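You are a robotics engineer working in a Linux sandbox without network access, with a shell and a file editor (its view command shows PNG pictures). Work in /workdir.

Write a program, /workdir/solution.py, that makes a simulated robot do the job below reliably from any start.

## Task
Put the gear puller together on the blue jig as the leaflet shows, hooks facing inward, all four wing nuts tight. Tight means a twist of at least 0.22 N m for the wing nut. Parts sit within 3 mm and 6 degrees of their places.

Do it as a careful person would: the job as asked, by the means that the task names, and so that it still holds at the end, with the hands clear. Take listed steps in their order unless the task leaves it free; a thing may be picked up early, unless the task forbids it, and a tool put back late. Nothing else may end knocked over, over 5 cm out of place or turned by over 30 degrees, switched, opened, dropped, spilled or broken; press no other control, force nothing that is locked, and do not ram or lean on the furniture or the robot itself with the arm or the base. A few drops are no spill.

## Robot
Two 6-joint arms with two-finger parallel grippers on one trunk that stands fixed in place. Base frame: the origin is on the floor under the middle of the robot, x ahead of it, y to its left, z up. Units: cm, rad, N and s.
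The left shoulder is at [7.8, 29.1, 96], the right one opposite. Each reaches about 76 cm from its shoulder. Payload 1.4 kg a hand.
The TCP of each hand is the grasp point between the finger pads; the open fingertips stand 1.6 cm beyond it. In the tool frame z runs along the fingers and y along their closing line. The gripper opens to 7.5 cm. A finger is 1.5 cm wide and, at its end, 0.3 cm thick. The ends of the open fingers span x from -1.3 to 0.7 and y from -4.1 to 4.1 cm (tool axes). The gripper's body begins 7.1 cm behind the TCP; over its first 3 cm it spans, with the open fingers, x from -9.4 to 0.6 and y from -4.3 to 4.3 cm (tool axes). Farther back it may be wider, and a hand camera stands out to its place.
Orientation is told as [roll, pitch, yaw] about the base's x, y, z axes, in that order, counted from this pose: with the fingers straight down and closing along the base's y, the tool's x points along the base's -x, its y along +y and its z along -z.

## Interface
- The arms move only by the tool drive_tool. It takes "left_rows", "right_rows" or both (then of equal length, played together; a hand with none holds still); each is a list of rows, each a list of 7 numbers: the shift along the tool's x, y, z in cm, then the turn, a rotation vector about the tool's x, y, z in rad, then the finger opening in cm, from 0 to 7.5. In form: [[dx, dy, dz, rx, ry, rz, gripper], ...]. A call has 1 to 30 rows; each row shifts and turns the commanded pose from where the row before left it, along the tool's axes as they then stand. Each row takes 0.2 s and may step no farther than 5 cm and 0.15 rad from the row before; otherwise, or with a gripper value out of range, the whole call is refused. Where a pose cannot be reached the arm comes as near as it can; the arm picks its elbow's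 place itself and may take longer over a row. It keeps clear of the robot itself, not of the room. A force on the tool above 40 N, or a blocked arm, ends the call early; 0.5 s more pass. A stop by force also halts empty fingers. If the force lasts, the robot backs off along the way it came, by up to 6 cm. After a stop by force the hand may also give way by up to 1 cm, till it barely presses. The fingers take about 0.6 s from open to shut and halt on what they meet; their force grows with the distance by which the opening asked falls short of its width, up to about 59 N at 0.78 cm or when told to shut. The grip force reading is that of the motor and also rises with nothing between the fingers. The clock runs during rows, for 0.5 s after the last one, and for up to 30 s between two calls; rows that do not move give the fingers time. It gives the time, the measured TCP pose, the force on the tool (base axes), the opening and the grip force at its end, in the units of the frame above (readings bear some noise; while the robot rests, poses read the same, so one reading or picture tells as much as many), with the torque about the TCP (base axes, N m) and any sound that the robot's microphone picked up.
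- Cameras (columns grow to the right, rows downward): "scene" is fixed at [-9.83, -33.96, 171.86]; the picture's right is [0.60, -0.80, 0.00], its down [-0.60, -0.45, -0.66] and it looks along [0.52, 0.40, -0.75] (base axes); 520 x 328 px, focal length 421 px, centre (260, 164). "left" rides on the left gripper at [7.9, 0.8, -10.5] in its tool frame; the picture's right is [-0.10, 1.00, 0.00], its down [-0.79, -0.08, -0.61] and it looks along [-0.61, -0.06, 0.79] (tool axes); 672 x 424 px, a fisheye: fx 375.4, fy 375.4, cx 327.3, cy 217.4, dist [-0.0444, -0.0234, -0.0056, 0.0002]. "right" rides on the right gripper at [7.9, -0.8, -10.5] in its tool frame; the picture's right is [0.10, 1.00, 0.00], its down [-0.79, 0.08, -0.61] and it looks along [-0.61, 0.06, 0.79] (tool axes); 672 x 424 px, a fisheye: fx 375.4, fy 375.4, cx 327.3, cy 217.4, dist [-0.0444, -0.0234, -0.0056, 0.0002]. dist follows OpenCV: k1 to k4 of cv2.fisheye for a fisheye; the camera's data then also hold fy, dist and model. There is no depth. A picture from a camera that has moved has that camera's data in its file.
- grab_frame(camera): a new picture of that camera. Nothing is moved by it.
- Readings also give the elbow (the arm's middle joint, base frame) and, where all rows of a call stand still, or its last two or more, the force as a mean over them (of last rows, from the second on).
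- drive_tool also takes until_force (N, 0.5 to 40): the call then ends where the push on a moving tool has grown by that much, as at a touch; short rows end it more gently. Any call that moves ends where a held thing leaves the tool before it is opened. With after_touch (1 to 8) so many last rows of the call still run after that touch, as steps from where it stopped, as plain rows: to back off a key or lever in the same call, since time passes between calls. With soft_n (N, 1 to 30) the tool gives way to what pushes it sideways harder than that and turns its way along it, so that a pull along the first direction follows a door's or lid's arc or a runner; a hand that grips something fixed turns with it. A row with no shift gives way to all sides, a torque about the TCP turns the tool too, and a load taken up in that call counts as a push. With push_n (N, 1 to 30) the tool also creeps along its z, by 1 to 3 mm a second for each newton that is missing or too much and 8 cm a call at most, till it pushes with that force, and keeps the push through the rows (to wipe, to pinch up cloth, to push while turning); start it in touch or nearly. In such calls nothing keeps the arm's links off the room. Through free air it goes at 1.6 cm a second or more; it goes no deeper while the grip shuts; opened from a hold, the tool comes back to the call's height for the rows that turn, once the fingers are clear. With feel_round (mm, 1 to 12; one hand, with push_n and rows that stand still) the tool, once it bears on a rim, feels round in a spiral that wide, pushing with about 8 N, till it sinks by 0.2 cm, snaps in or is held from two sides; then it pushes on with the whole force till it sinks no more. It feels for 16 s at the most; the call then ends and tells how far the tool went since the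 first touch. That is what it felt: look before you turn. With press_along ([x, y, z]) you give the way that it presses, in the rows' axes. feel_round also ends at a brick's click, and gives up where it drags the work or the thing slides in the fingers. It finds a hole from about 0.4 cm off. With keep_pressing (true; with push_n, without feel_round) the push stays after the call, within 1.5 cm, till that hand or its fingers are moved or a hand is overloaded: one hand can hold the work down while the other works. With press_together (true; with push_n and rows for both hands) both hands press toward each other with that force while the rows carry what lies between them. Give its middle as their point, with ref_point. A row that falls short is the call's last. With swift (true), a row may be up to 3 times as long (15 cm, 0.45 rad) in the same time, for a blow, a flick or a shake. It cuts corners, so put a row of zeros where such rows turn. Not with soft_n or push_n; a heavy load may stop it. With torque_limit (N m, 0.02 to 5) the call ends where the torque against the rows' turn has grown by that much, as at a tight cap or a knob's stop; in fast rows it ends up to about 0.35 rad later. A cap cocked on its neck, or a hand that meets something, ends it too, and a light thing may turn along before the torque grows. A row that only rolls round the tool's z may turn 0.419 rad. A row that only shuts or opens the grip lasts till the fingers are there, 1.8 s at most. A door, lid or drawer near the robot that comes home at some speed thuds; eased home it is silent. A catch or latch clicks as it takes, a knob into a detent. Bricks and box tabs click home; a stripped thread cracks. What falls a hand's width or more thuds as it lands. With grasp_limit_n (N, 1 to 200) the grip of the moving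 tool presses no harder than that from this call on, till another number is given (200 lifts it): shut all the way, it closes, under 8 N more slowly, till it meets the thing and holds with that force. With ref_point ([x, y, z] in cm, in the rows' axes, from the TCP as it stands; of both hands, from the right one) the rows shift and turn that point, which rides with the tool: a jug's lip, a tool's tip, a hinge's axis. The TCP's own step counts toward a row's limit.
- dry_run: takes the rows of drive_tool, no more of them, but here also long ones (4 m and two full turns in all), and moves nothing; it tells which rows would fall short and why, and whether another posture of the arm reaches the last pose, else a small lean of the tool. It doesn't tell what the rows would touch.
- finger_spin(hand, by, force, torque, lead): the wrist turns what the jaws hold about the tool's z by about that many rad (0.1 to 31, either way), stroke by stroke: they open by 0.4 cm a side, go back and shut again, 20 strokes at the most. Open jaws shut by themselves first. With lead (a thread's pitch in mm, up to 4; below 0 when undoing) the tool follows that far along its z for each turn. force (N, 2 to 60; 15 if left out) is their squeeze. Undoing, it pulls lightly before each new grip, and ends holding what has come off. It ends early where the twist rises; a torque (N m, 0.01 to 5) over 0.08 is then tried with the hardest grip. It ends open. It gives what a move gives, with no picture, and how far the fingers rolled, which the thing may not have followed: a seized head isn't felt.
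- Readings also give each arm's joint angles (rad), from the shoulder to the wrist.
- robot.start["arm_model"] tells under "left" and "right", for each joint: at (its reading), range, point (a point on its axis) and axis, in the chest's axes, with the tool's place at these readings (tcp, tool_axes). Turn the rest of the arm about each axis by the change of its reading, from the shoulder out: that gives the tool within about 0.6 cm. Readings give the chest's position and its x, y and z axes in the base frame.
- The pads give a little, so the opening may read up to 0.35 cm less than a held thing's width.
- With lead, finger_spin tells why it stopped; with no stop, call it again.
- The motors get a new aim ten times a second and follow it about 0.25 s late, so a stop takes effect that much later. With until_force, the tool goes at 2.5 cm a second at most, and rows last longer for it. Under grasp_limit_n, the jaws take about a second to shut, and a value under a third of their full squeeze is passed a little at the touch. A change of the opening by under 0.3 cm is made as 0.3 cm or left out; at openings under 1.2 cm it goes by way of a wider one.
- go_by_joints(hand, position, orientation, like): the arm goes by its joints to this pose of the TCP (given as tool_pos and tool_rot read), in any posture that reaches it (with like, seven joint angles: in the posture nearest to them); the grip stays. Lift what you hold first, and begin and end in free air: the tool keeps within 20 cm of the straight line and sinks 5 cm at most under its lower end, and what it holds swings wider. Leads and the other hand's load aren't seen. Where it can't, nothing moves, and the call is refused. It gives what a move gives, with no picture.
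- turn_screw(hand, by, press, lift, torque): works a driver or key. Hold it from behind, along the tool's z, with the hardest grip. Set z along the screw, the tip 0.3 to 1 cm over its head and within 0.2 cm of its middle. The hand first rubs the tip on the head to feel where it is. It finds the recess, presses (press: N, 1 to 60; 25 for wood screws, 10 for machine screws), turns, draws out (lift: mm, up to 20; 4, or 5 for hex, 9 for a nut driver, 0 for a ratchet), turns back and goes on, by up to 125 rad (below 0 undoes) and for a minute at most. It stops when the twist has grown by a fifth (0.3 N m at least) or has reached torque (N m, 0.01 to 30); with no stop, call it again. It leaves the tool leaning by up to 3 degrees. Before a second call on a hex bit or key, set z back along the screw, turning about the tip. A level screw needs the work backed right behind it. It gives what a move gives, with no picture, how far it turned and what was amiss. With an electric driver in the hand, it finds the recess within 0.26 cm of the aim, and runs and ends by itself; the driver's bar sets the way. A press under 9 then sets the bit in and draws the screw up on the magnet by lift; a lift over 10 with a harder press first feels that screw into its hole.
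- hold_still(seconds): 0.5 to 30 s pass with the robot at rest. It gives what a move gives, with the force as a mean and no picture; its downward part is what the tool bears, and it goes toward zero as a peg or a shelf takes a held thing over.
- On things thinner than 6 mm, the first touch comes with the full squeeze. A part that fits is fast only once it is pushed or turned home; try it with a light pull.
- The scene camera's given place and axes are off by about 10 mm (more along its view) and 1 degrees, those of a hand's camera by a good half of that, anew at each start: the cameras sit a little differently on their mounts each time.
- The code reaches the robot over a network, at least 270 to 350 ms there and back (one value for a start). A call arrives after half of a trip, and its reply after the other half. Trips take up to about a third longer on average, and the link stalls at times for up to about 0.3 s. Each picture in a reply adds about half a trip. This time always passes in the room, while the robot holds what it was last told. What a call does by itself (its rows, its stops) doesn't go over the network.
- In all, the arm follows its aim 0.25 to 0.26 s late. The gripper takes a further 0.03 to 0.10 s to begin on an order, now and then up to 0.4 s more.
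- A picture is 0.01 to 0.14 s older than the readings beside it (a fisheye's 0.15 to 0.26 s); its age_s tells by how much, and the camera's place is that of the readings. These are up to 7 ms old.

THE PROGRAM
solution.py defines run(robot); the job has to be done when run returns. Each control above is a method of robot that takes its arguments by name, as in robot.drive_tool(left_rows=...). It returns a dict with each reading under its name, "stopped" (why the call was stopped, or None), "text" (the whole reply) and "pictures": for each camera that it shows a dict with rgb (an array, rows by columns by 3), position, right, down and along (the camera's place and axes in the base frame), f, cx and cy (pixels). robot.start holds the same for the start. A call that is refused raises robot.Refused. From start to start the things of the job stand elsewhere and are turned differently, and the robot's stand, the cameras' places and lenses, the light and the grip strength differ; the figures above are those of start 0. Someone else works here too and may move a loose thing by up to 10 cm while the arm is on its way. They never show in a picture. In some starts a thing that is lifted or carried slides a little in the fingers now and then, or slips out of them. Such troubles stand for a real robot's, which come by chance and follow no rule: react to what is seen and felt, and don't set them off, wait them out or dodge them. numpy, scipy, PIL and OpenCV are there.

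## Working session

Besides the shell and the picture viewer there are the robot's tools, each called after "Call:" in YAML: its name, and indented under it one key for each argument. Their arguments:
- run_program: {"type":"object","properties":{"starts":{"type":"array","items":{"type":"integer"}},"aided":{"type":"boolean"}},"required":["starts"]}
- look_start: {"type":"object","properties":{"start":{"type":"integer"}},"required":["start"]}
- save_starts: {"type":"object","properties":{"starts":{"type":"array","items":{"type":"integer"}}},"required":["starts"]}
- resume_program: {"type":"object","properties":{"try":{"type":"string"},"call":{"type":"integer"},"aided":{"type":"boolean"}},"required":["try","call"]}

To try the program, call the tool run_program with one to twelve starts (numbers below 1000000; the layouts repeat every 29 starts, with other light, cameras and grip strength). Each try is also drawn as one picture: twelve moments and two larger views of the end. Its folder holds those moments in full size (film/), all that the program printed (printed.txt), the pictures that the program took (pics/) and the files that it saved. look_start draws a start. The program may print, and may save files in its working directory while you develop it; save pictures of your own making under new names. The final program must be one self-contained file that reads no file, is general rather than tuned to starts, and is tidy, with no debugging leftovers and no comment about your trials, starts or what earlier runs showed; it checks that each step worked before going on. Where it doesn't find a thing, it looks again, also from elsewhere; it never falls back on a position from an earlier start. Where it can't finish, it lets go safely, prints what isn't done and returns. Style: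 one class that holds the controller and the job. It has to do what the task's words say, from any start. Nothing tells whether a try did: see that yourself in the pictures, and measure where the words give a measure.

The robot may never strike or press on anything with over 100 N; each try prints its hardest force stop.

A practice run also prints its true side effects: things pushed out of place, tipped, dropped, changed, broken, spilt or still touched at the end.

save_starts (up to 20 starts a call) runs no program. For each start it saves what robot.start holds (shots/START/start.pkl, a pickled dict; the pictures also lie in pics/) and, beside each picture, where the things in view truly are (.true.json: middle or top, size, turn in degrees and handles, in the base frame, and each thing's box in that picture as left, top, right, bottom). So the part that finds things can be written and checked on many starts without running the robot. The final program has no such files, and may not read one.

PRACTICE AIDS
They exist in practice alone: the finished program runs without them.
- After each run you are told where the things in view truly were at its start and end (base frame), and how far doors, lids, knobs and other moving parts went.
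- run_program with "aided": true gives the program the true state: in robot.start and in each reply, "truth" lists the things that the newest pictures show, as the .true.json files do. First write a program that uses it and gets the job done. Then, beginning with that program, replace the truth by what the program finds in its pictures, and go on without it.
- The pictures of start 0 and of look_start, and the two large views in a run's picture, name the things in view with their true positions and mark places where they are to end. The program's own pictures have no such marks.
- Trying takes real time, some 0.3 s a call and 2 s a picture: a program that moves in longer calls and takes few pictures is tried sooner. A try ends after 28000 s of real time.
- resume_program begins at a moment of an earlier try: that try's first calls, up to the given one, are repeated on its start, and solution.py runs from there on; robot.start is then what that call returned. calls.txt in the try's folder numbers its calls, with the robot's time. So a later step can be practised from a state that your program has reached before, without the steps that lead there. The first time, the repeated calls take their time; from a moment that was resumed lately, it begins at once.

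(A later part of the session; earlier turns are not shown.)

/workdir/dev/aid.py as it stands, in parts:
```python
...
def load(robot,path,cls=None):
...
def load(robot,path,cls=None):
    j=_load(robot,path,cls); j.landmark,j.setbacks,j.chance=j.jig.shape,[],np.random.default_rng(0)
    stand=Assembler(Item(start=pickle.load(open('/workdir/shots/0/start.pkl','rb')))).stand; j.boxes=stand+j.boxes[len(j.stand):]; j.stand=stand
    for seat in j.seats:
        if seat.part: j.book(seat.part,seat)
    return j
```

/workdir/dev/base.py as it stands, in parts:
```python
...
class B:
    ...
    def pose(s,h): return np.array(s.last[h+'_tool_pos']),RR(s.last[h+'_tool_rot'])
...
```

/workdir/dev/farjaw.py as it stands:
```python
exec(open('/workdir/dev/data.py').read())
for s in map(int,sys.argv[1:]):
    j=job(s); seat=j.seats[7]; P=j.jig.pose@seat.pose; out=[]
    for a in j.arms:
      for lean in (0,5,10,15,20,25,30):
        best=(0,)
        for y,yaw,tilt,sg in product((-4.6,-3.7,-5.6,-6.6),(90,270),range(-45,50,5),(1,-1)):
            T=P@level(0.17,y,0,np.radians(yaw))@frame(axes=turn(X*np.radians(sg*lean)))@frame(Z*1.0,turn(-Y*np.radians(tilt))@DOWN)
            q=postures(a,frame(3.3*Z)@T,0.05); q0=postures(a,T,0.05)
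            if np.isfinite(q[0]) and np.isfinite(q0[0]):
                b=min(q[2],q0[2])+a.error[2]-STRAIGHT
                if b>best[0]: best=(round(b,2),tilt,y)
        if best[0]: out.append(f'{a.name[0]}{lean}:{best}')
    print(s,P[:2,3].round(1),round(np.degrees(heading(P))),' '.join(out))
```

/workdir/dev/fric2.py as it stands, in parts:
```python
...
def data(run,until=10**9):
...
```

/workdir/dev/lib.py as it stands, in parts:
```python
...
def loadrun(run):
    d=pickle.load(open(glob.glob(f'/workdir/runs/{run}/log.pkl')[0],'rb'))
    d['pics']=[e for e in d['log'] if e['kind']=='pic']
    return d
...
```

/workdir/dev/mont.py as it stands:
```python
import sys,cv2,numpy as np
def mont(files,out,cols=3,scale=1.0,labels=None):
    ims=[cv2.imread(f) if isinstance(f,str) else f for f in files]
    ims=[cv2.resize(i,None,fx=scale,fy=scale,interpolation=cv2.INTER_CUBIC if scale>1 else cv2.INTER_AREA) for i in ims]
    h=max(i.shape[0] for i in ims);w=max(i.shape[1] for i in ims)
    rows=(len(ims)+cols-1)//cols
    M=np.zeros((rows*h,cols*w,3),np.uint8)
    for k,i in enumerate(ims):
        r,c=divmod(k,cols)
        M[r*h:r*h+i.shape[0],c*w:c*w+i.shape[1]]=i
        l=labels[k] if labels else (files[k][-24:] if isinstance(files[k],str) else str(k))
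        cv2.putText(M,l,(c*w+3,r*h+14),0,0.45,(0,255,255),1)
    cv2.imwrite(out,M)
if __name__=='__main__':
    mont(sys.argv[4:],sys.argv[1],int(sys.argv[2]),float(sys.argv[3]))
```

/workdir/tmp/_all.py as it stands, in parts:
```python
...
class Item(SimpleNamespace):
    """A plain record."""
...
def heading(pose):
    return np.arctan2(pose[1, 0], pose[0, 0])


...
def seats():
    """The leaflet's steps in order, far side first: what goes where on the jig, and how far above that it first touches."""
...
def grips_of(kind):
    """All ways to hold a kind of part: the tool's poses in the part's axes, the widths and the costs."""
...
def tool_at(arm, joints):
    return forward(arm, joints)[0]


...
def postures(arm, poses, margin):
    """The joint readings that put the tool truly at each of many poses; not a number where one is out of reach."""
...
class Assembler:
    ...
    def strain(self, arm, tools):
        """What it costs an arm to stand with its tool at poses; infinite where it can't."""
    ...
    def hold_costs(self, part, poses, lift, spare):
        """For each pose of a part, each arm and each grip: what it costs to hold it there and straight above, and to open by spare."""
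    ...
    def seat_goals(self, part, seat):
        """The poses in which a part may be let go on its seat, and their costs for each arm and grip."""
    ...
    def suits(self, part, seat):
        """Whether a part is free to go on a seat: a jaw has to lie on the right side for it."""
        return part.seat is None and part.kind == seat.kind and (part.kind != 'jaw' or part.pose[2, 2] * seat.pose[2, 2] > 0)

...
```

View /workdir/tmp/a.png

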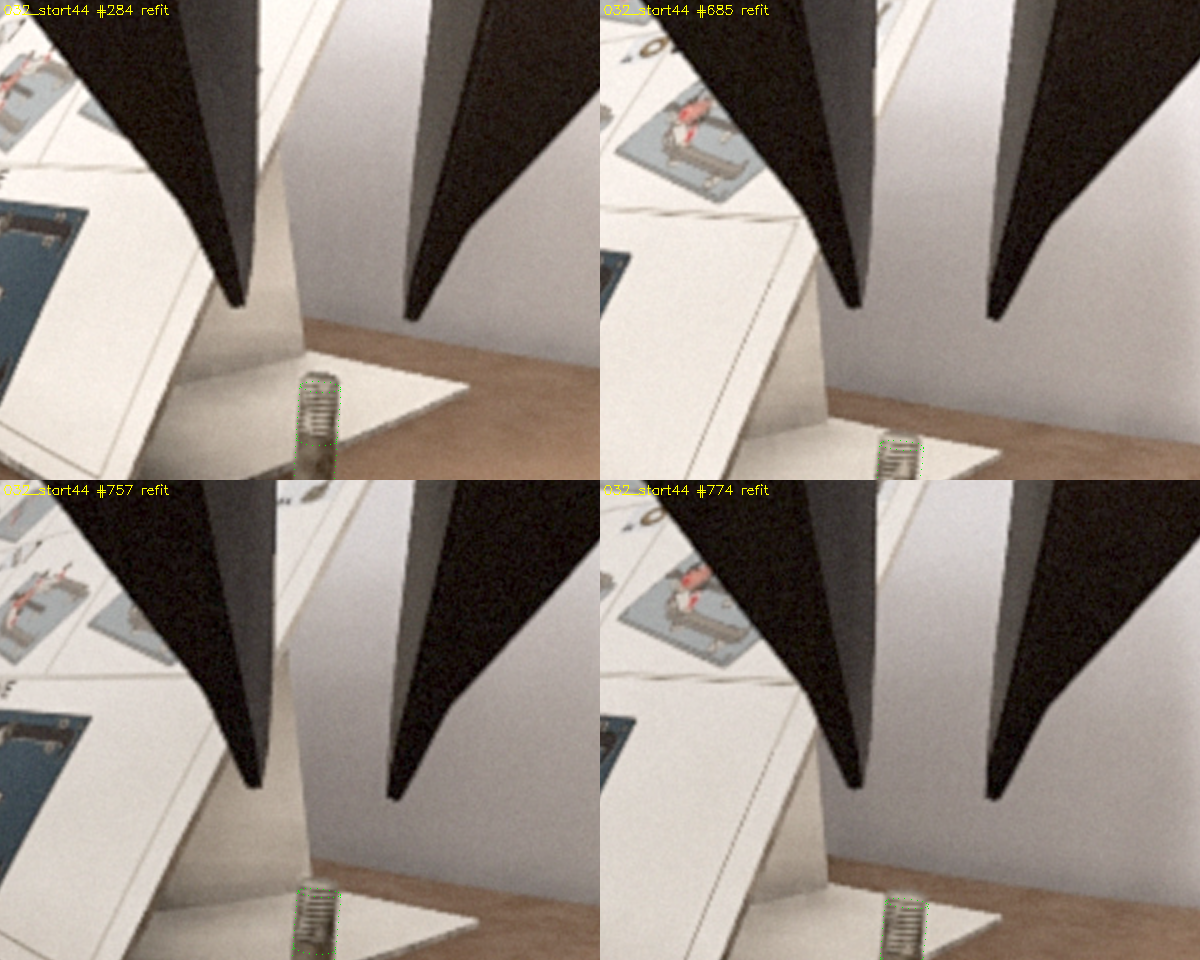

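```bash
cd /workdir; for s in 39 54 37; do echo "--- $s"; grep -v -E 'identify|review| jig |slot' runs/032_start$s/log.txt | awk '/seat 7 jaw/,/seat 9 link/' | cut -c1-170 | head -70; done; python3 dev/farjaw.py 8 9 10 25 27 3 18
```

```text
--- 39
######## seat 7 jaw t 689.6 cpu 75 real 12.2
365 === move jaw jaw left False 18.80 [44.3, 7.3, 74.6] 10.00 1.75 689.60
370 refit jaw 0.74 [  0.9   0.9   1.4 |  0.2   0.0   0.2]
375 reach [  1.7   0.9   1.3 | -0.9   0.1   0.2]
376 shut 1.75 1.77 57.20
378 held jaw 0.78 [ -0.3   0.4  -0.5 | -0.1   1.8   0.1] 1.77
388 refit jaw 0.78 [  1.1   0.7   1.7 |  0.6  -0.1  -0.3]
388 === move jaw jaw right True 15.75 [34.1, 0.9, 74.6] 15.00 0.85 731.60
393 refit jaw 0.91 [ -0.4   1.4  -0.6 |  0.0  -0.3   0.4]
398 reach [ -0.4   1.1  -0.5 | -0.1  -0.3  -0.5]
399 shut 0.85 0.83 57.50
401 held jaw 0.83 [  4.0  -0.6  -5.2 | -1.9  -0.7  -0.9] 0.83
405 held jaw 0.84 [  0.1   0.1  -1.1 | -0.1   0.4   0.4] 0.83
408 aimed [  1.3  -1.5  31.4 |  0.2   1.1   0.0]
409 tap [ -3.9  -1.2  13.3 |  0.2   2.9  -0.0]
410 sunk [ -5.4  -2.2   4.5 |  0.1   3.5  -0.6]
411 sunk [ -3.9  -2.6   4.5 |  0.0   3.3  -1.1]
414 seat jaw 0.65 [  0.6   0.1   1.0 | -0.2   2.1  -0.4] else (0.76, array([ 0.14,  0.03,  0.03, -0.04,  0.07, -0.05]))
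414 !! trouble a jaw is not on its seat
422 seat jaw 0.74 [  0.6  -0.2   1.2 | -2.9   3.1  -3.1] else (0.81, array([ 0.1 , -0.01,  0.08, -0.07,  0.08, -0.07]))
422 seat jaw 0.74 [  0.6  -0.2   1.2 | -2.9   3.1  -3.1] else (0.81, array([ 0.1 , -0.01,  0.08, -0.07,  0.08, -0.07]))
422 === move jaw jaw right True 17.00 [59.8, -11.3, 77.4] 36.03 0.85 791.40
425 refit jaw 0.87 [  3.3   0.4   0.7 |  0.3   0.0   1.2]
429 reach [ -0.7   0.6   0.7 |  0.7  -0.0  -0.4]
430 shut 0.85 0.00 43.70
431 !! trouble a jaw was missed
439 === move jaw jaw right True 17.64 [59.8, -11.1, 77.4] 16.85 0.85 819.50
442 refit jaw 0.83 [ -0.5  -1.1  -1.1 |  0.2   0.2   0.1]
449 reach [ -0.7   0.9  -2.9 |  0.1   0.1  -0.0]
450 shut 0.85 0.83 56.80
452 held jaw 0.85 [  2.7  -0.3  -4.0 | -1.6   0.4  -0.5] 0.83
456 held jaw 0.84 [  0.2   0.1  -0.4 |  0.0  -0.0   0.2] 0.83
456 aimed [  0.6   0.5  30.9 | -0.1   0.3   0.3]
457 tap [ -0.8  -2.6  24.1 | -0.8   1.0  -0.3]
458 sunk [  2.2  -2.0   2.9 | -0.6   0.3  -0.7]
459 sunk [  2.9  -2.1   2.6 | -0.6   0.4  -1.2]
462 seat jaw 0.82 [  0.1   0.1  -0.3 | -0.4  -1.0   1.4] else (0.83, array([ 0.  ,  0.01, -0.01, -0.  , -0.02,  0.03]))
STATE s8 462
######## seat 8 jaw t 858.1 cpu 84 real 14.8
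462 === move jaw jaw right True 2.44 [37.0, 27.8, 76.9] 40.38 1.75 858.10
465 refit jaw 0.60 [ -1.2 -19.3   2.3 |  2.7  -0.0  -0.0]
465 === move jaw jaw right True 2.11 [37.3, 25.8, 76.6] 32.65 1.75 865.00
468 refit jaw 0.76 [  1.3  16.6   5.9 | -1.3   0.3   0.1]
468 === move jaw jaw right True 2.45 [37.0, 27.5, 76.3] 38.92 1.75 869.00
471 refit jaw 0.87 [ -1.1   2.4   4.0 | -1.0  -0.1   0.2]
473 reach [  0.2  -0.1  -1.0 |  0.1  -0.2   0.3]
474 shut 1.75 1.74 56.90
476 held jaw 0.78 [ -0.4   4.1   1.5 | -0.7  -0.0   0.0] 1.74
480 held jaw 0.70 [ -0.0   0.2   0.1 | -0.0  -0.3   0.0] 1.74
481 aimed [  0.0  -0.6  32.9 | -0.2  -0.4  -0.3]
482 tap [ -2.0  -1.8  21.2 | -0.5   0.5  -0.0]
483 sunk [  0.6  -0.0  -0.3 | -0.2  -1.1   0.8]
486 seat jaw 0.78 [  0.2  -0.0   0.4 |  0.4   0.0  -1.0] else (0.51, array([-0.03, -0.01, -0.22,  0.04, -0.  , -0.01]))
STATE s9 486
######## seat 9 link t 898.7 cpu 87 real 15.5
--- 54
######## seat 7 jaw t 702.9 cpu 77 real 12.4
378 !! trouble no way was found to bring a jaw to its place
422 !! trouble no way was found to bring a jaw to its place
468 !! trouble no way was found to bring a jaw to its place
END 889.2 cpu 124.724386764 real 15.9
--- 37
######## seat 7 jaw t 650.1 cpu 71 real 10.2
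369 === move jaw jaw left False 34.33 [69.9, 43.9, 76.5] 40.52 2.59 650.10
372 refit jaw 0.55 [  0.5   8.9  -2.7 |  0.5  -0.5  -0.0]
372 === move jaw jaw left False 33.15 [69.0, 43.8, 76.5] 39.99 2.59 656.80
375 refit jaw 0.53 [ -1.6   3.1  -0.6 |  0.3   0.7   0.9]
383 reach [ -0.6   0.1  -1.2 |  0.5  -0.2  -0.4]
384 shut 2.59 0.00 45.30
385 !! trouble a jaw was missed
393 !! trouble no way was found to bring a jaw to its place
429 !! trouble no way was found to bring a jaw to its place
465 !! trouble no way was found to bring a jaw to its place
END 821.0 cpu 101.144715908 real 12.8
8 [64.3 15.1] 0 l15:(np.float64(0.37), 45, -3.7) l20:(np.float64(0.66), 45, -3.7) l25:(np.float64(0.85), 45, -3.7) l30:(np.float64(1.01), 45, -3.7)
9 [58.3 -5.3] 0 l15:(np.float64(0.32), 45, -3.7) l20:(np.float64(0.59), 45, -3.7) l25:(np.float64(0.76), 45, -3.7) l30:(np.float64(0.9), 45, -3.7) r0:(np.float64(0.52), -45, -3.7) r5:(np.float64(0.71), -45, -3.7) r10:(np.float64(0.89), 45, -6.6) r15:(np.float64(1.06), 45, -6.6) r20:(np.float64(1.2), 45, -6.6) r25:(np.float64(1.32), 45, -6.6) r30:(np.float64(1.43), 45, -6.6)
10 [ 59.7 -11.3] -1 l30:(np.float64(0.33), 45, -3.7) r5:(np.float64(0.56), 45, -4.6) r10:(np.float64(0.79), 45, -5.6) r15:(np.float64(0.98), 45, -4.6) r20:(np.float64(1.13), 45, -4.6) r25:(np.float64(1.27), 35, -6.6) r30:(np.float64(1.39), 35, -6.6)
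25 [60.2 -9.3] 0 l30:(np.float64(0.43), 45, -3.7) r5:(np.float64(0.39), 45, -5.6) r10:(np.float64(0.69), 45, -4.6) r15:(np.float64(0.89), 45, -4.6) r20:(np.float64(1.05), 45, -6.6) r25:(np.float64(1.2), 40, -6.6) r30:(np.float64(1.32), 40, -6.6)
27 [55.4 15.9] 1 l0:(np.float64(0.86), -45, -6.6) l5:(np.float64(0.99), -45, -5.6) l10:(np.float64(1.13), 45, -3.7) l15:(np.float64(1.26), 45, -3.7) l20:(np.float64(1.38), 45, -3.7) l25:(np.float64(1.49), 45, -3.7) l30:(np.float64(1.59), 45, -3.7) r10:(np.float64(0.44), 45, -6.6) r15:(np.float64(0.66), 45, -6.6) r20:(np.float64(0.83), 45, -6.6) r25:(np.float64(0.96), 45, -6.6) r30:(np.float64(1.07), 45, -6.6)
3 [55.3  8.2] 3 l0:(np.float64(0.93), -45, -3.7) l5:(np.float64(1.04), -45, -3.7) l10:(np.float64(1.14), -45, -3.7) l15:(np.float64(1.23), -45, -3.7) l20:(np.float64(1.31), 45, -3.7) l25:(np.float64(1.41), 45, -3.7) l30:(np.float64(1.5), 45, -3.7) r0:(np.float64(0.56), -45, -6.6) r5:(np.float64(0.73), -45, -6.6) r10:(np.float64(0.86), -45, -6.6) r15:(np.float64(0.98), -45, -6.6) r20:(np.float64(1.08), -40, -6.6) r25:(np.float64(1.2), 45, -6.6) r30:(np.float64(1.31), 45, -6.6)
18 [53.7 26.1] 1 l0:(np.float64(0.93), -30, -6.6) l5:(np.float64(1.09), 45, -6.6) l10:(np.float64(1.23), 45, -6.6) l15:(np.float64(1.37), 40, -6.6) l20:(np.float64(1.49), 30, -4.6) l25:(np.float64(1.61), 30, -3.7) l30:(np.float64(1.71), 30, -3.7) r25:(np.float64(0.34), 45, -6.6) r30:(np.float64(0.55), 45, -6.6)
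```

```bash
cd /workdir; cat dev/data.py dev/lib.py | cut -c1-220; grep -E '^part' runs/032_start54/log.txt | grep -E 'jaw|yoke'; grep -E '^part' runs/032_start37/log.txt | grep -E 'jaw|yoke'; ls runs/032_start54 runs/032_start54/film; python3 - <<'E'
import cv2,glob,numpy as np
a=[cv2.imread(sorted(glob.glob(f'/workdir/runs/032_start{s}/film/*'))[k]) for s,k in((54,-1),(37,0))]
print([x.shape for x in a])
cv2.imwrite('/workdir/tmp/a.png',np.vstack([cv2.resize(x,(1100,int(1100*x.shape[0]/x.shape[1]))) for x in a]))
E
```

```text
exec(open('/workdir/dev/lib.py').read())
RUNS={int(r.split('start')[1]):r.split('/')[-1] for r in sorted(glob.glob('/workdir/runs/02[345]_*'))}
def survey(s):
    run=RUNS[s]; d=loadrun(run); j=Assembler(Item(start=d['start'])); A={a.name:a for a in j.arms}
    (j.arms[0].error,j.arms[1].error),j.jig.pose=pickle.load(open(f'/workdir/runs/{run}/cal.pkl','rb'))
    j.note=lambda *a:None
    views=[];T={}
    for e in d['pics']:
        p=dict(e['pic']);p['rgb']=rgb(e); v=j.view_of(A[e['h']],p,e['q'],e['op']); v.raw=p['rgb']; v.tag=e.get('tag'); views.append(v)
        for t in e['truth'] or (): T[(t['name'],tuple(np.round(np.array(t['centre'])/1.0)))]=t
    return j,views,list(T.values())
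def job(s,views=False):
    """a job with the detector's saved findings"""
    if views: j,V,T=survey(s)
    else: j=Assembler(Item(start=pickle.load(open(f'/workdir/shots/{s}/start.pkl','rb')))) if 0 else Assembler(Item(start=loadrun(RUNS[s])['start'])); V=None
    d=pickle.load(open(f'/workdir/tmp/det{s}.pkl','rb')); j.note=lambda *a:None
    for a,e in zip(j.arms,d['errors']): a.error=e
    j.jig.pose=d['fixtures'][0]; j.fixtures[1:]=[Item(kind=k,shape=sh,pose=p) for (k,sh),p in zip(BOARDS.items(),d['fixtures'][1:])]
    j.parts=[Item(kind=k,shape=KINDS[k].shape,pose=p,sway=w,grip=None,seat=None,merit=0.6) for k,p,w in d['parts']]
    j.boxes,j.top,j.heights=j.stand+d['boxes'][-4:],d['top'],d['heights']; j.leaflet=d['boxes'][-4][0]
    for v in V or (): v.pose,v.tool=j.camera(v.arm,v.joints),tool_at(v.arm,v.joints)
    return (j,V) if views else j
import sys,glob,pickle,time
for f in sorted(glob.glob('/workdir/src/[a-y]_*.py')): _src=globals().get('_src','')+open(f).read()
open('/workdir/tmp/_all.py','w').write(_src); exec(compile(_src,'/workdir/tmp/_all.py','exec')); del _src
sys.path.insert(0,'/workdir/dev')
from mont import mont
np.set_printoptions(precision=3,suppress=True,linewidth=200)
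def draw(view,things,others=(),s=2,img=None,col=(0,255,0)):
    im=cv2.resize(np.clip(view.raw[:,:,::-1] if hasattr(view,'raw') else view.rgb[:,:,::-1],0,255).astype(np.uint8),None,fx=s,fy=s,interpolation=cv2.INTER_CUBIC) if img is None else img
    for shape,pose in things:
      for u in pixels_of(view,carry(pose,shape.points[outline(view,shape,pose,others)])):
        x,y=np.round((u+0.5)*s-0.5).astype(int); im[y,x]=col
        if s>=3: im[y:y+2,x:x+2]=col
    return im
def crop(view,im,p,w,h,s):
    u=pixels_of(view,p); x=int(np.clip(u[0]-w/2,0,672-w));y=int(np.clip(u[1]-h/2,0,424-h))
    return cv2.rotate(im[y*s:(y+h)*s,x*s:(x+w)*s],cv2.ROTATE_180)
def loadrun(run):
    d=pickle.load(open(glob.glob(f'/workdir/runs/{run}/log.pkl')[0],'rb'))
    d['pics']=[e for e in d['log'] if e['kind']=='pic']
    return d
def rgb(e): return cv2.imdecode(e['pic']['rgb'],1)
def viewof(e,pose=None):
    p=dict(e['pic']);p['rgb']=rgb(e); v=make_view(p,e['pose'] if pose is None else pose); v.raw=p['rgb']; v.opening=e['op']; v.joints=e['q']; return v
part yoke [66.2 33.  76.5] up 1.00 merit 0.68
part jaw [60.6  6.  75.6] up 1.00 merit 0.73
part jaw [43.7 29.5 75.4] up -1.00 merit 0.65
part yoke [51.5 29.2 76.5] up 1.00 merit 0.69
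part jaw [69.9 43.9 75.7] up 1.00 merit 0.74
part jaw [45.2 53.4 75.4] up -1.00 merit 0.71
runs/032_start54:
calls.txt
film
film.png
log.pkl
log.txt
pics
printed.txt
solution.py
state_s0.pkl
state_s1.pkl
state_s2.pkl
state_s3.pkl
state_s4.pkl
state_s5.pkl
state_s6.pkl
state_s7.pkl

runs/032_start54/film:
00_0s.png
01_38s.png
02_69s.png
03_110s.png
04_144s.png
05_228s.png
06_283s.png
07_397s.png
08_497s.png
09_684s.png
10_800s.png
11_889s.png
[(400, 640, 3), (400, 640, 3)]
```

View /workdir/tmp/a.png

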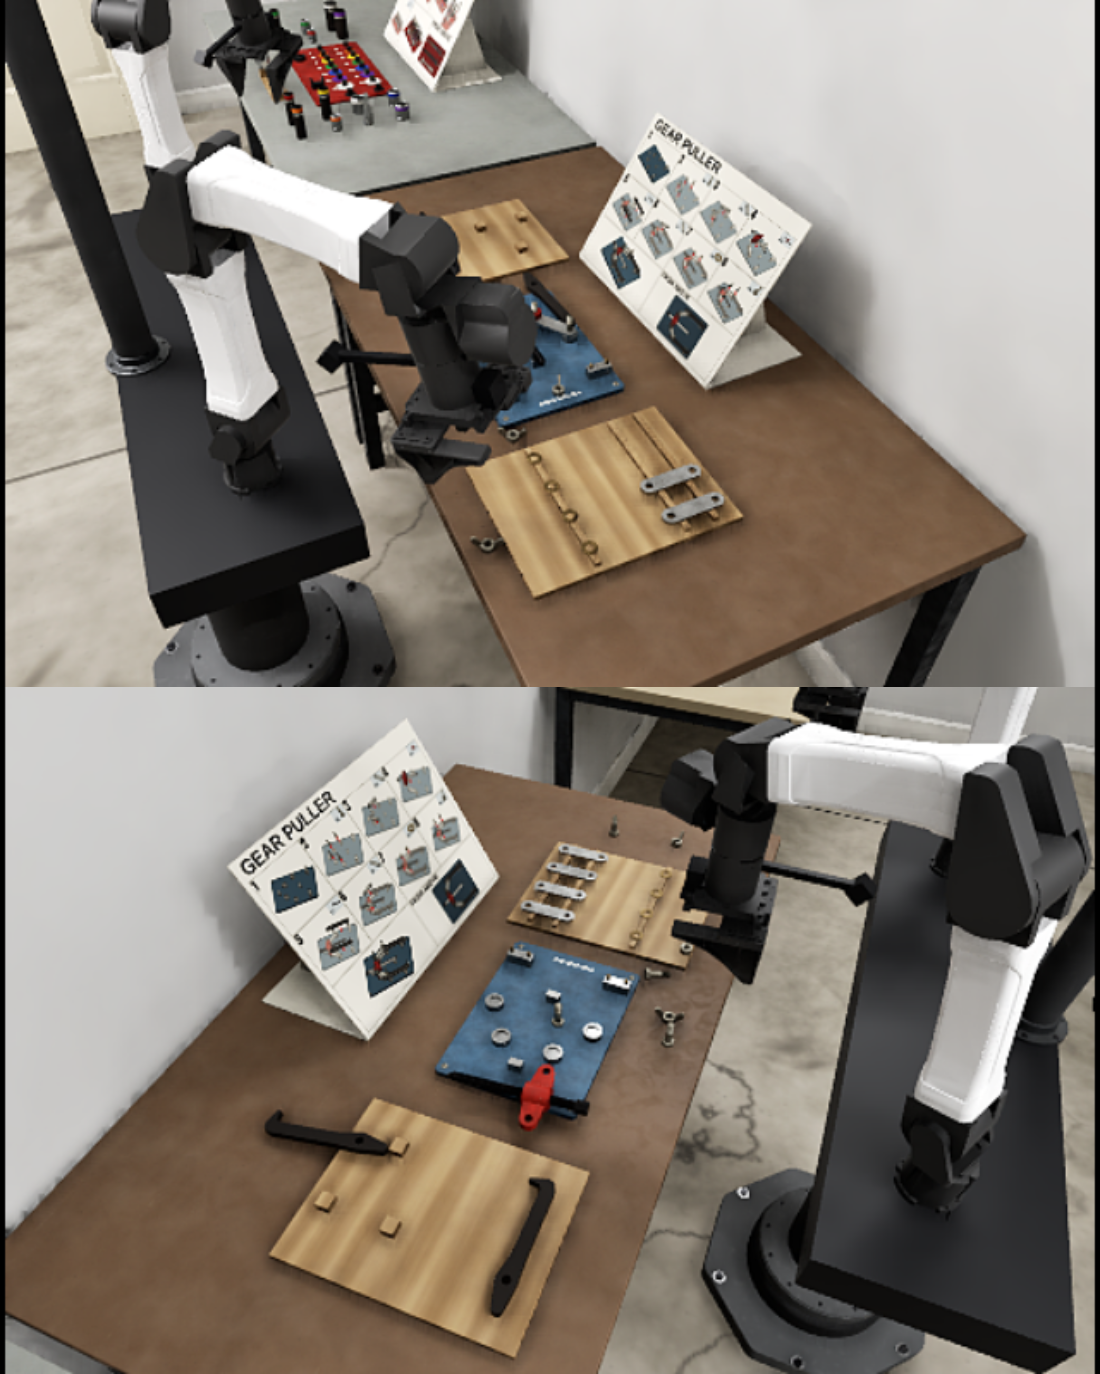

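```bash
cd /workdir; cat > dev/st.py <<'E'
exec(open('/workdir/dev/data.py').read())
say=print
class Dev(Assembler):
    def note(s,*a): pass
Spy=lambda r:r
exec(open('/workdir/dev/aid.py').read())
def state(run,st):
    D=loadrun(run); j=load(Item(start=D['start']),f'/workdir/runs/{run}/state_{st}.pkl'); return j
def ang(T): return round(np.degrees(np.arcsin(-T[2,0])))
E
cat > tmp/t1.py <<'E'
exec(open('/workdir/dev/st.py').read())
import json
for run,lay in (('032_start54',25),('032_start37',8),('032_start39',10)):
    j=state(run,'s7'); seat=j.seats[7]; p=next(p for p in j.parts if j.suits(p,seat)); p0=next(q for q in state(run,'s0').parts if j.suits(q,seat))
    print(run,'jig',j.jig.pose[:3,3],np.degrees(heading(j.jig.pose)),'leaflet',j.leaflet[:3,3]); print(p0.pose[:3]); print(p.pose[:3])
    for f in glob.glob(f'/workdir/shots/{lay}/pics/*scene*.true.json'):
        for t in json.load(open(f)):
            if 'jaw' in t['name'] or 'jig' in t['name']: print({k:v for k,v in t.items() if k!='box'})
    g=grips_of('jaw'); p.pose=p0.pose
    T=p.pose@g.tools; st=np.array([j.strain(a,T) for a in j.arms]); hc=j.hold_costs(p,[p.pose],2,1.2)[0]
    goals,sc=j.seat_goals(p,seat); Ts=goals[0].pose@g.tools; ss=np.array([j.strain(a,Ts) for a in j.arms])
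    for name,c in (('reach',st),('hold',hc),('seat reach',ss),('seat',sc.min(0))):
        for ai in (0,1):
            print(' ',name,'lr'[ai],{float(w):[(ang(T[k] if 'seat' not in name else Ts[k]),round(float(c[ai,k]),1)) for k in np.flatnonzero(np.isfinite(c[ai])&(g.widths==w))[np.argsort(c[ai][np.isfinite(c[ai])&(g.widths==w)])][:4]] for w in np.unique(g.widths)})
E
python3 tmp/t1.py
```

```text
032_start54 jig [52.435 -9.511 75.   ] 0.3771508919480701 leaflet [81.658 -7.933 85.237]
[[ 0.996 -0.087 -0.005 60.556]
 [ 0.087  0.996  0.003  6.025]
 [ 0.005 -0.003  1.    75.591]]
[[ 0.996 -0.087 -0.005 60.556]
 [ 0.087  0.996  0.003  6.025]
 [ 0.005 -0.003  1.    75.668]]Traceback (most recent call last):
  File "/workdir/tmp/t1.py", line 8, in <module>
    if 'jaw' in t['name'] or 'jig' in t['name']: print({k:v for k,v in t.items() if k!='box'})
                ~^^^^^^^^
TypeError: string indices must be integers, not 'str'
```

```bash
cd /workdir; sed -i "s/for t in json.load(open(f)):/J=json.load(open(f)); J=next(v for v in J.values() if isinstance(v,list) and v and isinstance(v[0],dict))\n        for t in J:/" tmp/t1.py; python3 tmp/t1.py
```

```text
032_start54 jig [52.435 -9.511 75.   ] 0.3771508919480701 leaflet [81.658 -7.933 85.237]
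[[ 0.996 -0.087 -0.005 60.556]
 [ 0.087  0.996  0.003  6.025]
 [ 0.005 -0.003  1.    75.591]]
[[ 0.996 -0.087 -0.005 60.556]
 [ 0.087  0.996  0.003  6.025]
 [ 0.005 -0.003  1.    75.668]]
{'name': 'puller jaw', 'centre': [44.1, 24.2, 75.5], 'size': [3.8, 17.5, 1.2], 'yaw': -180.0, 'tilt': 180, 'foot_top_z': [74.9, 76.1]}
{'name': 'puller jaw', 'centre': [60.0, 0.6, 75.6], 'size': [3.8, 17.5, 1.2], 'yaw': 4.0, 'tilt': 0, 'foot_top_z': [75.0, 76.2]}
  reach l {0.85: [(55, 3.0), (55, 3.0), (50, 3.0), (50, 3.0)], 1.75: [(55, 7.1), (55, 7.3), (55, 8.9), (55, 9.1)], 1.95: [], 2.59: [(55, 3.8), (55, 3.8), (50, 4.9), (50, 4.9)]}
  reach r {0.85: [(30, 0.9), (30, 0.9), (35, 1.1), (35, 1.1)], 1.75: [], 1.95: [], 2.59: []}
  hold l {0.85: [], 1.75: [], 1.95: [], 2.59: []}
  hold r {0.85: [], 1.75: [], 1.95: [], 2.59: []}
  seat reach l {0.85: [], 1.75: [], 1.95: [], 2.59: []}
  seat reach r {0.85: [(20, 0.3), (20, 0.3), (25, 0.5), (25, 0.5)], 1.75: [], 1.95: [(45, 7.0), (45, 7.1)], 2.59: []}
  seat l {0.85: [], 1.75: [], 1.95: [], 2.59: []}
  seat r {0.85: [(20, 0.3), (20, 0.3), (25, 0.5), (25, 0.5)], 1.75: [], 1.95: [], 2.59: []}
032_start37 jig [56.472 14.849 75.   ] -0.15912444807592824 leaflet [85.658  6.733 85.237]
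[[-0.146 -0.986  0.078 69.935]
 [ 0.989 -0.146  0.007 43.863]
 [ 0.004  0.078  0.997 75.667]]
[[-0.146 -0.986  0.078 69.935]
 [ 0.989 -0.146  0.007 43.863]
 [ 0.004  0.078  0.997 76.484]]
{'name': 'puller jaw', 'centre': [46.3, 48.5, 75.5], 'size': [3.8, 17.5, 1.2], 'yaw': -179.0, 'tilt': 180, 'foot_top_z': [74.9, 76.1]}
{'name': 'puller jaw', 'centre': [75.1, 44.0, 75.3], 'size': [3.8, 17.5, 1.2], 'yaw': 98.0, 'tilt': 5, 'foot_top_z': [74.0, 76.6]}
  reach l {0.85: [], 1.75: [(51, 6.0), (51, 6.4)], 1.95: [(41, 1.7), (41, 1.7), (46, 1.9), (46, 1.9)], 2.59: [(46, 2.1), (46, 2.1), (51, 2.4), (51, 2.4)]}
  reach r {0.85: [], 1.75: [], 1.95: [], 2.59: []}
  hold l {0.85: [], 1.75: [], 1.95: [(41, 1.8), (41, 1.8), (46, 1.9), (46, 2.2)], 2.59: [(46, 2.3), (46, 2.6), (41, 5.2), (41, 5.4)]}
  hold r {0.85: [], 1.75: [], 1.95: [], 2.59: []}
  seat reach l {0.85: [(40, 1.8), (40, 1.8), (45, 1.9), (45, 1.9)], 1.75: [], 1.95: [], 2.59: []}
  seat reach r {0.85: [(55, 3.0), (55, 3.0), (50, 3.2), (50, 3.2)], 1.75: [], 1.95: [], 2.59: []}
  seat l {0.85: [(45, 1.9), (45, 1.9), (40, 2.0), (40, 2.0)], 1.75: [], 1.95: [], 2.59: []}
  seat r {0.85: [(50, 5.2), (50, 5.9)], 1.75: [], 1.95: [], 2.59: []}
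032_start39 jig [ 51.862 -11.22   75.   ] -1.0281892965608985 leaflet [81.621 -7.001 85.237]
[[ 0.049 -0.999 -0.002 44.267]
 [ 0.999  0.049  0.002  7.348]
 [-0.002 -0.002  1.    74.547]]
[[ 0.049 -0.999  0.    44.267]
 [ 0.999  0.049  0.     7.348]
 [-0.    -0.     1.    74.58 ]]
{'name': 'puller jaw', 'centre': [37.5, 23.8, 75.5], 'size': [3.8, 17.5, 1.2], 'yaw': -175.0, 'tilt': 180, 'foot_top_z': [74.9, 76.1]}
{'name': 'puller jaw', 'centre': [48.9, 7.7, 74.6], 'size': [3.8, 17.5, 1.2], 'yaw': 88.0, 'tilt': 0, 'foot_top_z': [74.0, 75.2]}
  reach l {0.85: [], 1.75: [(5, 0.0), (5, 0.0), (5, 0.0), (5, 0.0)], 1.95: [(5, 0.0), (5, 0.0), (10, 0.0), (10, 0.0)], 2.59: [(5, 0.0), (5, 0.0), (10, 0.0), (10, 0.0)]}
  reach r {0.85: [(50, 2.5), (50, 2.5), (45, 2.6), (45, 2.6)], 1.75: [(30, 0.8), (30, 0.8), (30, 0.8), (30, 0.9)], 1.95: [(20, 0.3), (20, 0.3), (15, 0.4), (15, 0.4)], 2.59: [(20, 0.3), (20, 0.3), (25, 0.5), (25, 0.5)]}
  hold l {0.85: [], 1.75: [(5, 0.0), (5, 0.0), (10, 0.0), (10, 0.0)], 1.95: [(5, 0.0), (5, 0.0), (10, 0.0), (10, 0.0)], 2.59: [(5, 0.0), (5, 0.0), (10, 0.0), (10, 0.0)]}
  hold r {0.85: [], 1.75: [(30, 0.8), (30, 0.8), (30, 0.9), (30, 1.0)], 1.95: [(20, 0.3), (20, 0.3), (15, 0.5), (25, 0.6)], 2.59: [(20, 0.4), (20, 0.4), (25, 0.5), (25, 0.5)]}
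  seat reach l {0.85: [], 1.75: [], 1.95: [], 2.59: []}
  seat reach r {0.85: [(15, 0.1), (15, 0.1), (20, 0.3), (20, 0.3)], 1.75: [(55, 8.4), (55, 8.6), (50, 8.7), (50, 8.8)], 1.95: [(45, 2.7), (45, 2.7), (40, 4.2), (40, 4.3)], 2.59: [(45, 9.0), (45, 9.2)]}
  seat l {0.85: [], 1.75: [], 1.95: [], 2.59: []}
  seat r {0.85: [(15, 0.3), (20, 0.3), (20, 0.3), (15, 0.3)], 1.75: [], 1.95: [(45, 3.6), (45, 4.3), (40, 8.9), (40, 9.3)], 2.59: []}
```

```bash
cd /workdir; for s in 29 51 39 33 32 48 42 53; do echo "--- $s"; grep -E '!!|####.*nut|END' runs/032_start$s/log.txt | cut -c1-150 | head -40; done
```

```text
--- 29
!! 384 drive_tool stopped in row 6 (right hand): the held thing left the tool; the commanded pose is now the measured one []
385 !! trouble a link slipped
######## seat 15 nut t 997.9 cpu 77 real 18.3
614 !! trouble the fingers did not get round a nut
!! 709 drive_tool stopped in row 7 (left hand): the torque grew by the amount asked; the commanded pose is now the measured one []
######## seat 16 nut t 1366.5 cpu 84 real 28.3
######## seat 17 nut t 1647.2 cpu 92 real 34.7
######## seat 18 nut t 1931.2 cpu 99 real 42.1
!! 1071 drive_tool stopped in row 9 (left hand): the torque grew by the amount asked; the commanded pose is now the measured one []
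END 2243.1 cpu 106.427395927 real 49.2
--- 51
333 !! trouble a bolt was missed
480 !! trouble a jaw is not on its seat
######## seat 15 nut t 1163.1 cpu 116 real 20.6
######## seat 16 nut t 1452.7 cpu 122 real 28.1
!! 912 drive_tool stopped in row 30 (right hand): the torque grew by the amount asked; the commanded pose is now the measured one []
######## seat 17 nut t 1780.8 cpu 131 real 35.3
!! 1018 drive_tool stopped in row 30 (right hand): the torque grew by the amount asked; the commanded pose is now the measured one []
######## seat 18 nut t 2052.3 cpu 138 real 42.0
!! 1127 drive_tool stopped in row 30 (right hand): the torque grew by the amount asked; the commanded pose is now the measured one []
END 2331.8 cpu 147.554542017 real 49.2
--- 39
414 !! trouble a jaw is not on its seat
431 !! trouble a jaw was missed
######## seat 15 nut t 1152.5 cpu 101 real 19.9
822 !! trouble the fingers did not get round a nut
!! 869 drive_tool stopped in row 16 (right hand): the torque grew by the amount asked; the commanded pose is now the measured one []
######## seat 16 nut t 1642.2 cpu 112 real 32.0
1022 !! trouble the fingers did not get round a nut
1073 !! trouble a nut is not on its bolt
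1125 !! trouble a nut is not on its bolt
!! 1140 drive_tool stopped in row 4 (right hand): the torque grew by the amount asked; the commanded pose is now the measured one []
######## seat 17 nut t 2183.5 cpu 133 real 44.0
1149 !! trouble a nut is not where it was
1197 !! trouble the fingers did not get round a nut
!! 1311 drive_tool stopped in row 17 (right hand): the torque grew by the amount asked; the commanded pose is now the measured one []
######## seat 18 nut t 2575.6 cpu 151 real 53.1
END 2869.1 cpu 156.764023655 real 60.0
--- 33
384 !! trouble a bolt would not go into its place
425 !! trouble a pose is out of reach
440 !! trouble a pose is out of reach
455 !! trouble a pose is out of reach
470 !! trouble a pose is out of reach
!! 675 drive_tool stopped in row 6 (left hand): the held thing left the tool; the commanded pose is now the measured one []
!! sound 675 ['heard: thud']
676 !! trouble a jaw slipped
######## seat 15 nut t 1755.4 cpu 172 real 29.9
959 !! trouble the fingers did not get round a nut
!! 1079 drive_tool stopped in row 20 (left hand): the torque grew by the amount asked; the commanded pose is now the measured one []
######## seat 16 nut t 2116.2 cpu 180 real 38.1
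######## seat 17 nut t 2391.5 cpu 187 real 44.7
######## seat 18 nut t 2664.3 cpu 193 real 51.8
!! 1323 drive_tool stopped in row 11 (right hand): the held thing left the tool; the commanded pose is now the measured one []
1324 !! trouble a nut slipped
END 3015.3 cpu 205.561210642 real 57.9
--- 32
201 !! trouble a bolt sits wrongly in the fingers
!! 422 drive_tool stopped in row 16 (right hand): the held thing left the tool; the commanded pose is now the measured one []
423 !! trouble a link slipped
######## seat 15 nut t 1043.5 cpu 77 real 17.9
609 !! trouble a nut is not on its bolt
637 !! trouble a nut is not on its bolt
670 !! trouble the fingers did not get round a nut
687 !! trouble the fingers did not get round a nut
711 !! trouble the fingers did not get round a nut
754 !! trouble the fingers did not get round a nut
772 !! trouble the fingers did not get round a nut
790 !! trouble the fingers did not get round a nut
832 !! trouble the fingers did not get round a nut
!! 896 drive_tool stopped in row 4 (left hand): the torque grew by the amount asked; the commanded pose is now the measured one []
######## seat 16 nut t 1682.7 cpu 105 real 31.9
######## seat 17 nut t 1988.3 cpu 112 real 39.4
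1070 !! trouble a nut was missed
!! 1169 drive_tool stopped in row 24 (left hand): the torque grew by the amount asked; the commanded pose is now the measured one []
######## seat 18 nut t 2324.4 cpu 126 real 48.1
!! 1311 drive_tool stopped in row 5 (left hand): the held thing left the tool; the commanded pose is now the measured one []
!! 1319 drive_tool stopped in row 3 (left hand): the torque grew by the amount asked; the commanded pose is now the measured one []
END 2682.1 cpu 136.410400517 real 55.2
--- 48
!! 110 drive_tool stopped in row 13 (left hand): the held thing left the tool; the commanded pose is now the measured one []
111 !! trouble a bolt slipped
######## seat 15 nut t 1172.0 cpu 101 real 20.7
######## seat 16 nut t 1458.9 cpu 109 real 28.5
738 !! trouble a nut is not where it was
!! 865 drive_tool stopped in row 10 (left hand): the torque grew by the amount asked; the commanded pose is now the measured one []
######## seat 17 nut t 1793.6 cpu 126 real 36.3
######## seat 18 nut t 2083.4 cpu 138 real 43.8
END 2442.0 cpu 151.437923462 real 51.3
--- 42
######## seat 15 nut t 1015.4 cpu 93 real 18.0
587 !! trouble a nut is not on its bolt
613 !! trouble the fingers did not get round a nut
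634 !! trouble a nut is not on its bolt
686 !! trouble the fingers did not get round a nut
1019 !! trouble a nut would not take to its thread
1045 !! trouble a nut is not where it was
END 2614.6 cpu 448.791437607 real 48.9
--- 53
######## seat 15 nut t 1166.1 cpu 75 real 20.7
661 !! trouble a nut sits wrongly in the fingers
!! 663 drive_tool stopped in row 13 (left hand): the arm was blocked; the commanded pose is now the measured one []
!! 721 drive_tool stopped in row 16 (left hand): the arm was blocked (hand on something outside); the commanded pose is now the measured one []
722 !! trouble the arm was stopped
931 !! trouble a nut is not on its bolt
1189 !! trouble a nut is not on its bolt
END 2769.3 cpu 438.631468615 real 47.6
```

```bash
cd /workdir; cat > tmp/t2.py <<'E'
exec(open('/workdir/dev/st.py').read())
import re
for s in (29,39,33,32,42,53,48,51):
    run=f'032_start{s}'; d=loadrun(run); j=state(run,'s15'); A={a.name:a for a in j.arms}
    M={e['n']:e for e in d['log'] if e['kind']=='move'}
    def nom(e):
        a=A[e['h']]; b=Item(**{**vars(a),'error':np.zeros(18)}); return postures(b,tool_at(a,e['q']),-0.5)[2]
    rows=[]
    for l in open(f'/workdir/runs/{run}/log.txt'):
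        m=re.match(r'(\d+) swung (\S+) (.*)',l)
        if m and int(m[1]) in M:
            n=int(m[1]); e=M[n]; prev=[M[k] for k in range(n-8,n+1) if k in M]
            rows.append((n,float(m[2]),e['q'][2],nom(e),min(p['q'][2] for p in prev),np.nanmin([nom(p) for p in prev]),m[3],e['h'][0]))
    R=np.array([r[:6] for r in rows]); print(s,len(rows),'median miss',np.median(R[:,1]),[ (round(lo,1),int(((R[:,2:4].min(1)>=lo)&(R[:,2:4].min(1)<lo+.1)).sum()),round(float(R[(R[:,2:4].min(1)>=lo)&(R[:,2:4].min(1)<lo+.1),1].mean()),1)) for lo in np.arange(.3,1.0,.1) if ((R[:,2:4].min(1)>=lo)&(R[:,2:4].min(1)<lo+.1)).any()])
    for r in rows:
        if r[1]>2.2: print('   ',r[0],r[7],'miss',r[1],'elbow %.2f nom %.2f | min before %.2f %.2f'%r[2:6],r[6])
E
python3 tmp/t2.py 2>&1 | sed 's/np.float64//g'; grep -v -E 'identify|review| jig |slot' runs/032_start33/log.txt | awk '$1>=378 && $1<=490' | cut -c1-150 | head -60
```

```text
29 47 median miss 0.73 [((0.5), 2, 0.5), ((0.6), 9, 1.0), ((0.7), 2, 0.9)]
    614 l miss 3.36 elbow 0.66 nom 0.67 | min before 0.56 0.58 [  0.5   2.9   5.8 | -0.8   0.2  -0.2]
39 73 median miss 0.85 [((0.6), 3, 0.7), ((0.7), 12, 1.4), ((0.8), 16, 0.8), ((0.9), 19, 1.3)]
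    822 r miss 5.65 elbow 0.72 nom 0.72 | min before 0.67 0.67 [ -9.3  -4.8  -5.6 |  0.6  -1.8  -0.9]
    1022 r miss 5.64 elbow 1.09 nom 1.09 | min before 0.44 0.42 [ -5.5   3.6  -7.9 | -1.1  -0.4   0.8]
    1197 r miss 10.0 elbow 1.00 nom 0.99 | min before 0.76 0.75 [ -1.0  -0.9 -17.1 |  0.8   0.4   0.0]
33 46 median miss 0.795 [((0.8), 12, 0.9), ((0.9), 1, 9.6)]
    959 l miss 9.61 elbow 0.95 nom 0.96 | min before 0.81 0.82 [ -6.5  -4.9 -15.4 |  1.9  -0.1  -0.1]
32 61 median miss 0.73 [((0.5), 3, 6.0), ((0.6), 6, 2.6), ((0.7), 2, 2.1), ((0.8), 2, 0.7), ((0.9), 3, 0.8)]
    624 l miss 2.25 elbow 0.66 nom 0.69 | min before 0.43 0.48 [ -1.9  -0.7  -3.4 |  1.4   1.0  -0.9]
    670 l miss 5.39 elbow 0.55 nom 0.59 | min before 0.42 0.46 [ -4.8  -2.6  -7.8 |  0.7  -0.3  -0.4]
    687 l miss 3.6 elbow 0.65 nom 0.68 | min before 0.41 0.46 [  2.3   1.7   5.7 | -0.2   0.3   0.0]
    711 l miss 3.52 elbow 0.70 nom 0.73 | min before 0.63 0.64 [ -2.8  -4.3  -5.4 |  1.1   0.4   0.1]
    754 l miss 3.58 elbow 0.69 nom 0.72 | min before 0.49 0.51 [  3.7   3.2   4.9 | -0.4  -0.5   0.3]
    772 l miss 4.85 elbow 0.69 nom 0.72 | min before 0.45 0.50 [ -5.4  -7.0  -6.3 |  2.2  -0.9  -1.1]
    790 l miss 6.88 elbow 0.60 nom 0.63 | min before 0.46 0.50 [ -7.6  -5.1  -9.1 |  0.9  -0.4  -0.8]
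    832 l miss 5.69 elbow 0.56 nom 0.60 | min before 0.47 0.51 [ -5.7  -3.4  -7.9 |  0.8  -0.4  -0.4]
42 8 median miss 0.925 [((0.5), 1, 7.4), ((0.6), 3, 1.2), ((0.7), 3, 2.3), ((0.9), 1, 0.8)]
    613 l miss 7.42 elbow 0.59 nom 0.61 | min before 0.56 0.58 [ -4.5  -5.0 -11.8 |  1.3   0.6  -0.7]
    661 l miss 2.81 elbow 0.61 nom 0.64 | min before 0.44 0.47 [ -2.9   1.1  -4.1 | -0.2   0.5  -0.2]
    686 l miss 5.21 elbow 0.80 nom 0.82 | min before 0.72 0.74 [ -8.1   7.2   2.1 | -1.0  -1.3  -0.4]
Traceback (most recent call last):
  File "/workdir/tmp/t2.py", line 14, in <module>
    R=np.array([r[:6] for r in rows]); print(s,len(rows),'median miss',np.median(R[:,1]),[ (round(lo,1),int(((R[:,2:4].min(1)>=lo)&(R[:,2:4].min(1)<lo+.1)).sum()),round(float(R[(R[:,2:4].min(1)>=lo)&(R[:,2:4].min(1)<lo+.1),1].mean()),1)) for lo in np.arange(.3,1.0,.1) if ((R[:,2:4].min(1)>=lo)&(R[:,2:4].min(1)<lo+.1)).any()])
                                                                                 ~^^^^^
IndexError: too many indices for array: array is 1-dimensional, but 2 were indexed
381 aslant [  4.2  -0.8  13.1 | -3.4  -7.5   0.1]
382 dragged [  3.4   0.1  13.4 | -3.5  -7.5  -0.4]
383 levelled [  4.5   0.7  13.8 | -0.1  -0.1  -1.1]
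384 !! trouble a bolt would not go into its place
402 === move bolt bolt left True 0.18 [32.2, 22.4, 74.0] -0.00 1.00 739.80
405 refit bolt 0.70 [ -1.4   0.9  -0.2 |  0.1  -0.1  -1.9]
407 reach [ -0.7   0.3   1.0 |  0.1   0.0  -0.0]
408 shut 1.00 0.83 55.80
410 held bolt 0.74 [  0.7  -0.9   0.2 | -0.8  -0.8  -0.3] 0.83
414 held bolt 0.65 [  0.1  -0.1  -0.2 | -0.2   0.3  -0.1] 0.83
414 aimed [ -0.7   0.1  11.0 | -0.2   0.4  -0.1]
415 tap [  0.8   0.5   4.1 | -0.3   0.3   0.0]
416 shaken [  0.5  -0.2   1.3 | -0.4   0.5  -0.8]
417 seat bolt 0.67 [  0.0   0.1   1.3 | -0.0   0.2  -0.1] else (0.67, array([-0.01,  0.02,  0.27, -0.01, -0.01, -0.  ]))
420 seat bolt 0.71 [  0.0  -0.0   0.0 |  0.0  -0.1  -0.0] else (0.7, array([-0.02,  0.05,  0.22, -0.01, -0.02, -0.  ]))
420 === move bolt bolt right False 11.66 [36.0, 12.8, 75.0] 40.00 1.00 773.80
425 refit bolt 0.68 [  0.8  -1.4   0.4 |  1.1  -0.2   0.1]
425 !! trouble a pose is out of reach
435 === move bolt bolt right False 12.19 [36.0, 12.7, 75.0] 40.00 1.00 810.80
440 refit bolt 0.76 [  0.8  -1.2  -0.0 |  0.8  -0.3   0.1]
440 !! trouble a pose is out of reach
450 === move bolt bolt right False 12.93 [36.0, 12.7, 75.0] 40.00 1.00 851.40
455 refit bolt 0.69 [  1.1  -2.0   0.0 |  0.4  -0.2   0.0]
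455 !! trouble a pose is out of reach
465 === move bolt bolt right False 14.64 [36.0, 12.8, 75.0] 45.00 1.00 891.00
470 refit bolt 0.74 [  0.7  -1.4   0.7 |  1.0  -0.3   0.1]
470 !! trouble a pose is out of reach
480 === move bolt bolt right False 10.42 [36.0, 12.7, 75.0] 15.00 1.00 937.10
485 refit bolt 0.72 [  0.8  -0.9  -0.0 |  1.6  -0.0   0.2]
490 reach [  2.2  -3.1   1.5 |  1.1  -0.1  -0.3]
```

```bash
cd /workdir; cat tmp/anom3.py; ls -t tmp/*.py | head; python3 tmp/anom.py 032_start42 s15 570 700 2>&1 | cut -c1-210
```

```text
exec(open('/workdir/tmp/anom.py').read().split('def study')[0])
def study(run,st,jig,ns):
    D=loadrun(run); j=load(Item(start=D['start']),f'/workdir/runs/{run}/state_{st}.pkl'); A={a.name:a for a in j.arms}; j.note=lambda *a:0
    J=level(*jig,75); print(run,'jig',j.jig.pose[:3,3],heading(j.jig.pose))
    for a in j.arms: print('   ',a.name,a.error[:6],'mount',a.error[6:12],'foot',a.error[12:])
    for e in D['pics']:
        if e['n'] in ns:
            a=A[e['h']]; p=dict(e['pic']);p['rgb']=rgb(e); v=j.view_of(a,p,e['q'],e['op']); best=None
            for d4,dn in [(0,0),(-.04,0),(-.08,0),(-.12,0),(.04,0),(.08,0)]:
                q=e['q']+np.array([0,0,0,d4,0,0]); v.pose,v.tool=j.camera(a,q),tool_at(a,q); f=j.jig_fit(v,0.7)
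                if f and (best is None or f.match>best[0]): best=(f.match,J@inverse(f.pose)@v.tool)
                if best and best[0]>0.62: break
            if best is None: continue
            a0=Item(**{**vars(a),'error':np.zeros(18)}); R=forward(a,e['q'],False)[0]
            print(e['n'],e['h'][0],'read',e['q'].round(2),'real',postures(a0,best[1],-0.3).round(2),'dp',((best[1]-R)[:3,3]*10).round(1),'rot',(rotvec(best[1][:3,:3]@R[:3,:3].T)*1e3).round())
study('032_start42','s15',(42,0),(561,572,587,596,606,623,634,654,666,679))
study('032_start32','s15',(47,5),(637,654,663,739,749,868,891,927,1062))
study('032_start39','s15',(52,-10),(817,800,900,909,983,1015,1073,1090,1125))
study('032_start29','s15',(47,15),(589,599,975))
tmp/_all.py
tmp/t2.py
tmp/t1.py
tmp/anom3.py
tmp/anom.py
tmp/anom2.py
tmp/lag.py
tmp/t_wash.py
tmp/ed1.py
tmp/t.py
032_start42 [array([-0.019,  0.012,  0.012,  0.051,  0.014,  0.   ]), array([ 0.022,  0.014,  0.004, -0.008, -0.   , -0.021])]
572 r 0.72 q [0.66 1.21 0.48 1.36 1.98 1.4 ] true-read [  2.  11. -17.  12.   1.   6.] dp [-0.8  0.4 -1.4] rot [-3.  3. -4.] lag [ -3.  32. -21.  22.  -1.  -5.]
587 l 0.53 q [ 0.54  1.2   0.43  1.3   1.11 -1.5 ] true-read [ -10. -141.  342. -172.   -7.    4.] dp [-14.6  13.3 -17.7] rot [ 9. 31. 13.] lag [ -5.  40. -39. 101.  -1.  -6.]
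634 l 0.68 q [ 0.58  1.22  0.44  1.32  1.22 -1.53] true-read [   1. -119.  286. -149.    3.    2.] dp [-12.3   8.  -13.5] rot [12. 14.  1.] lag [ -1.  39. -27.  66.   1.  -4.]
654 l 0.67 q [ 0.6   1.25  0.44  1.32  1.29 -1.59] true-read [   4. -144.  296. -160.    2.    3.] dp [-10.3   5.   -3.1] rot [-2. -7. -1.] lag [  3. -15.  11.  -8.   0.   6.]
666 l 0.64 q [ 0.58  1.21  0.49  1.29  1.22 -1.26] true-read [  -1. -111.  222. -124.    1.    4.] dp [-6.2  4.6 -1.3] rot [-6. -9.  5.] lag [ -0.  46. -62.  44.   0.  -5.]
679 l 0.66 q [ 0.61  1.29  0.43  1.3   1.3  -1.2 ] true-read [  -0. -148.  302. -170.    1.    6.] dp [-8.1  5.7 -2.5] rot [ -8. -12.   6.] lag [ -6.  -9. -33.  48.  -0.  -2.]
```

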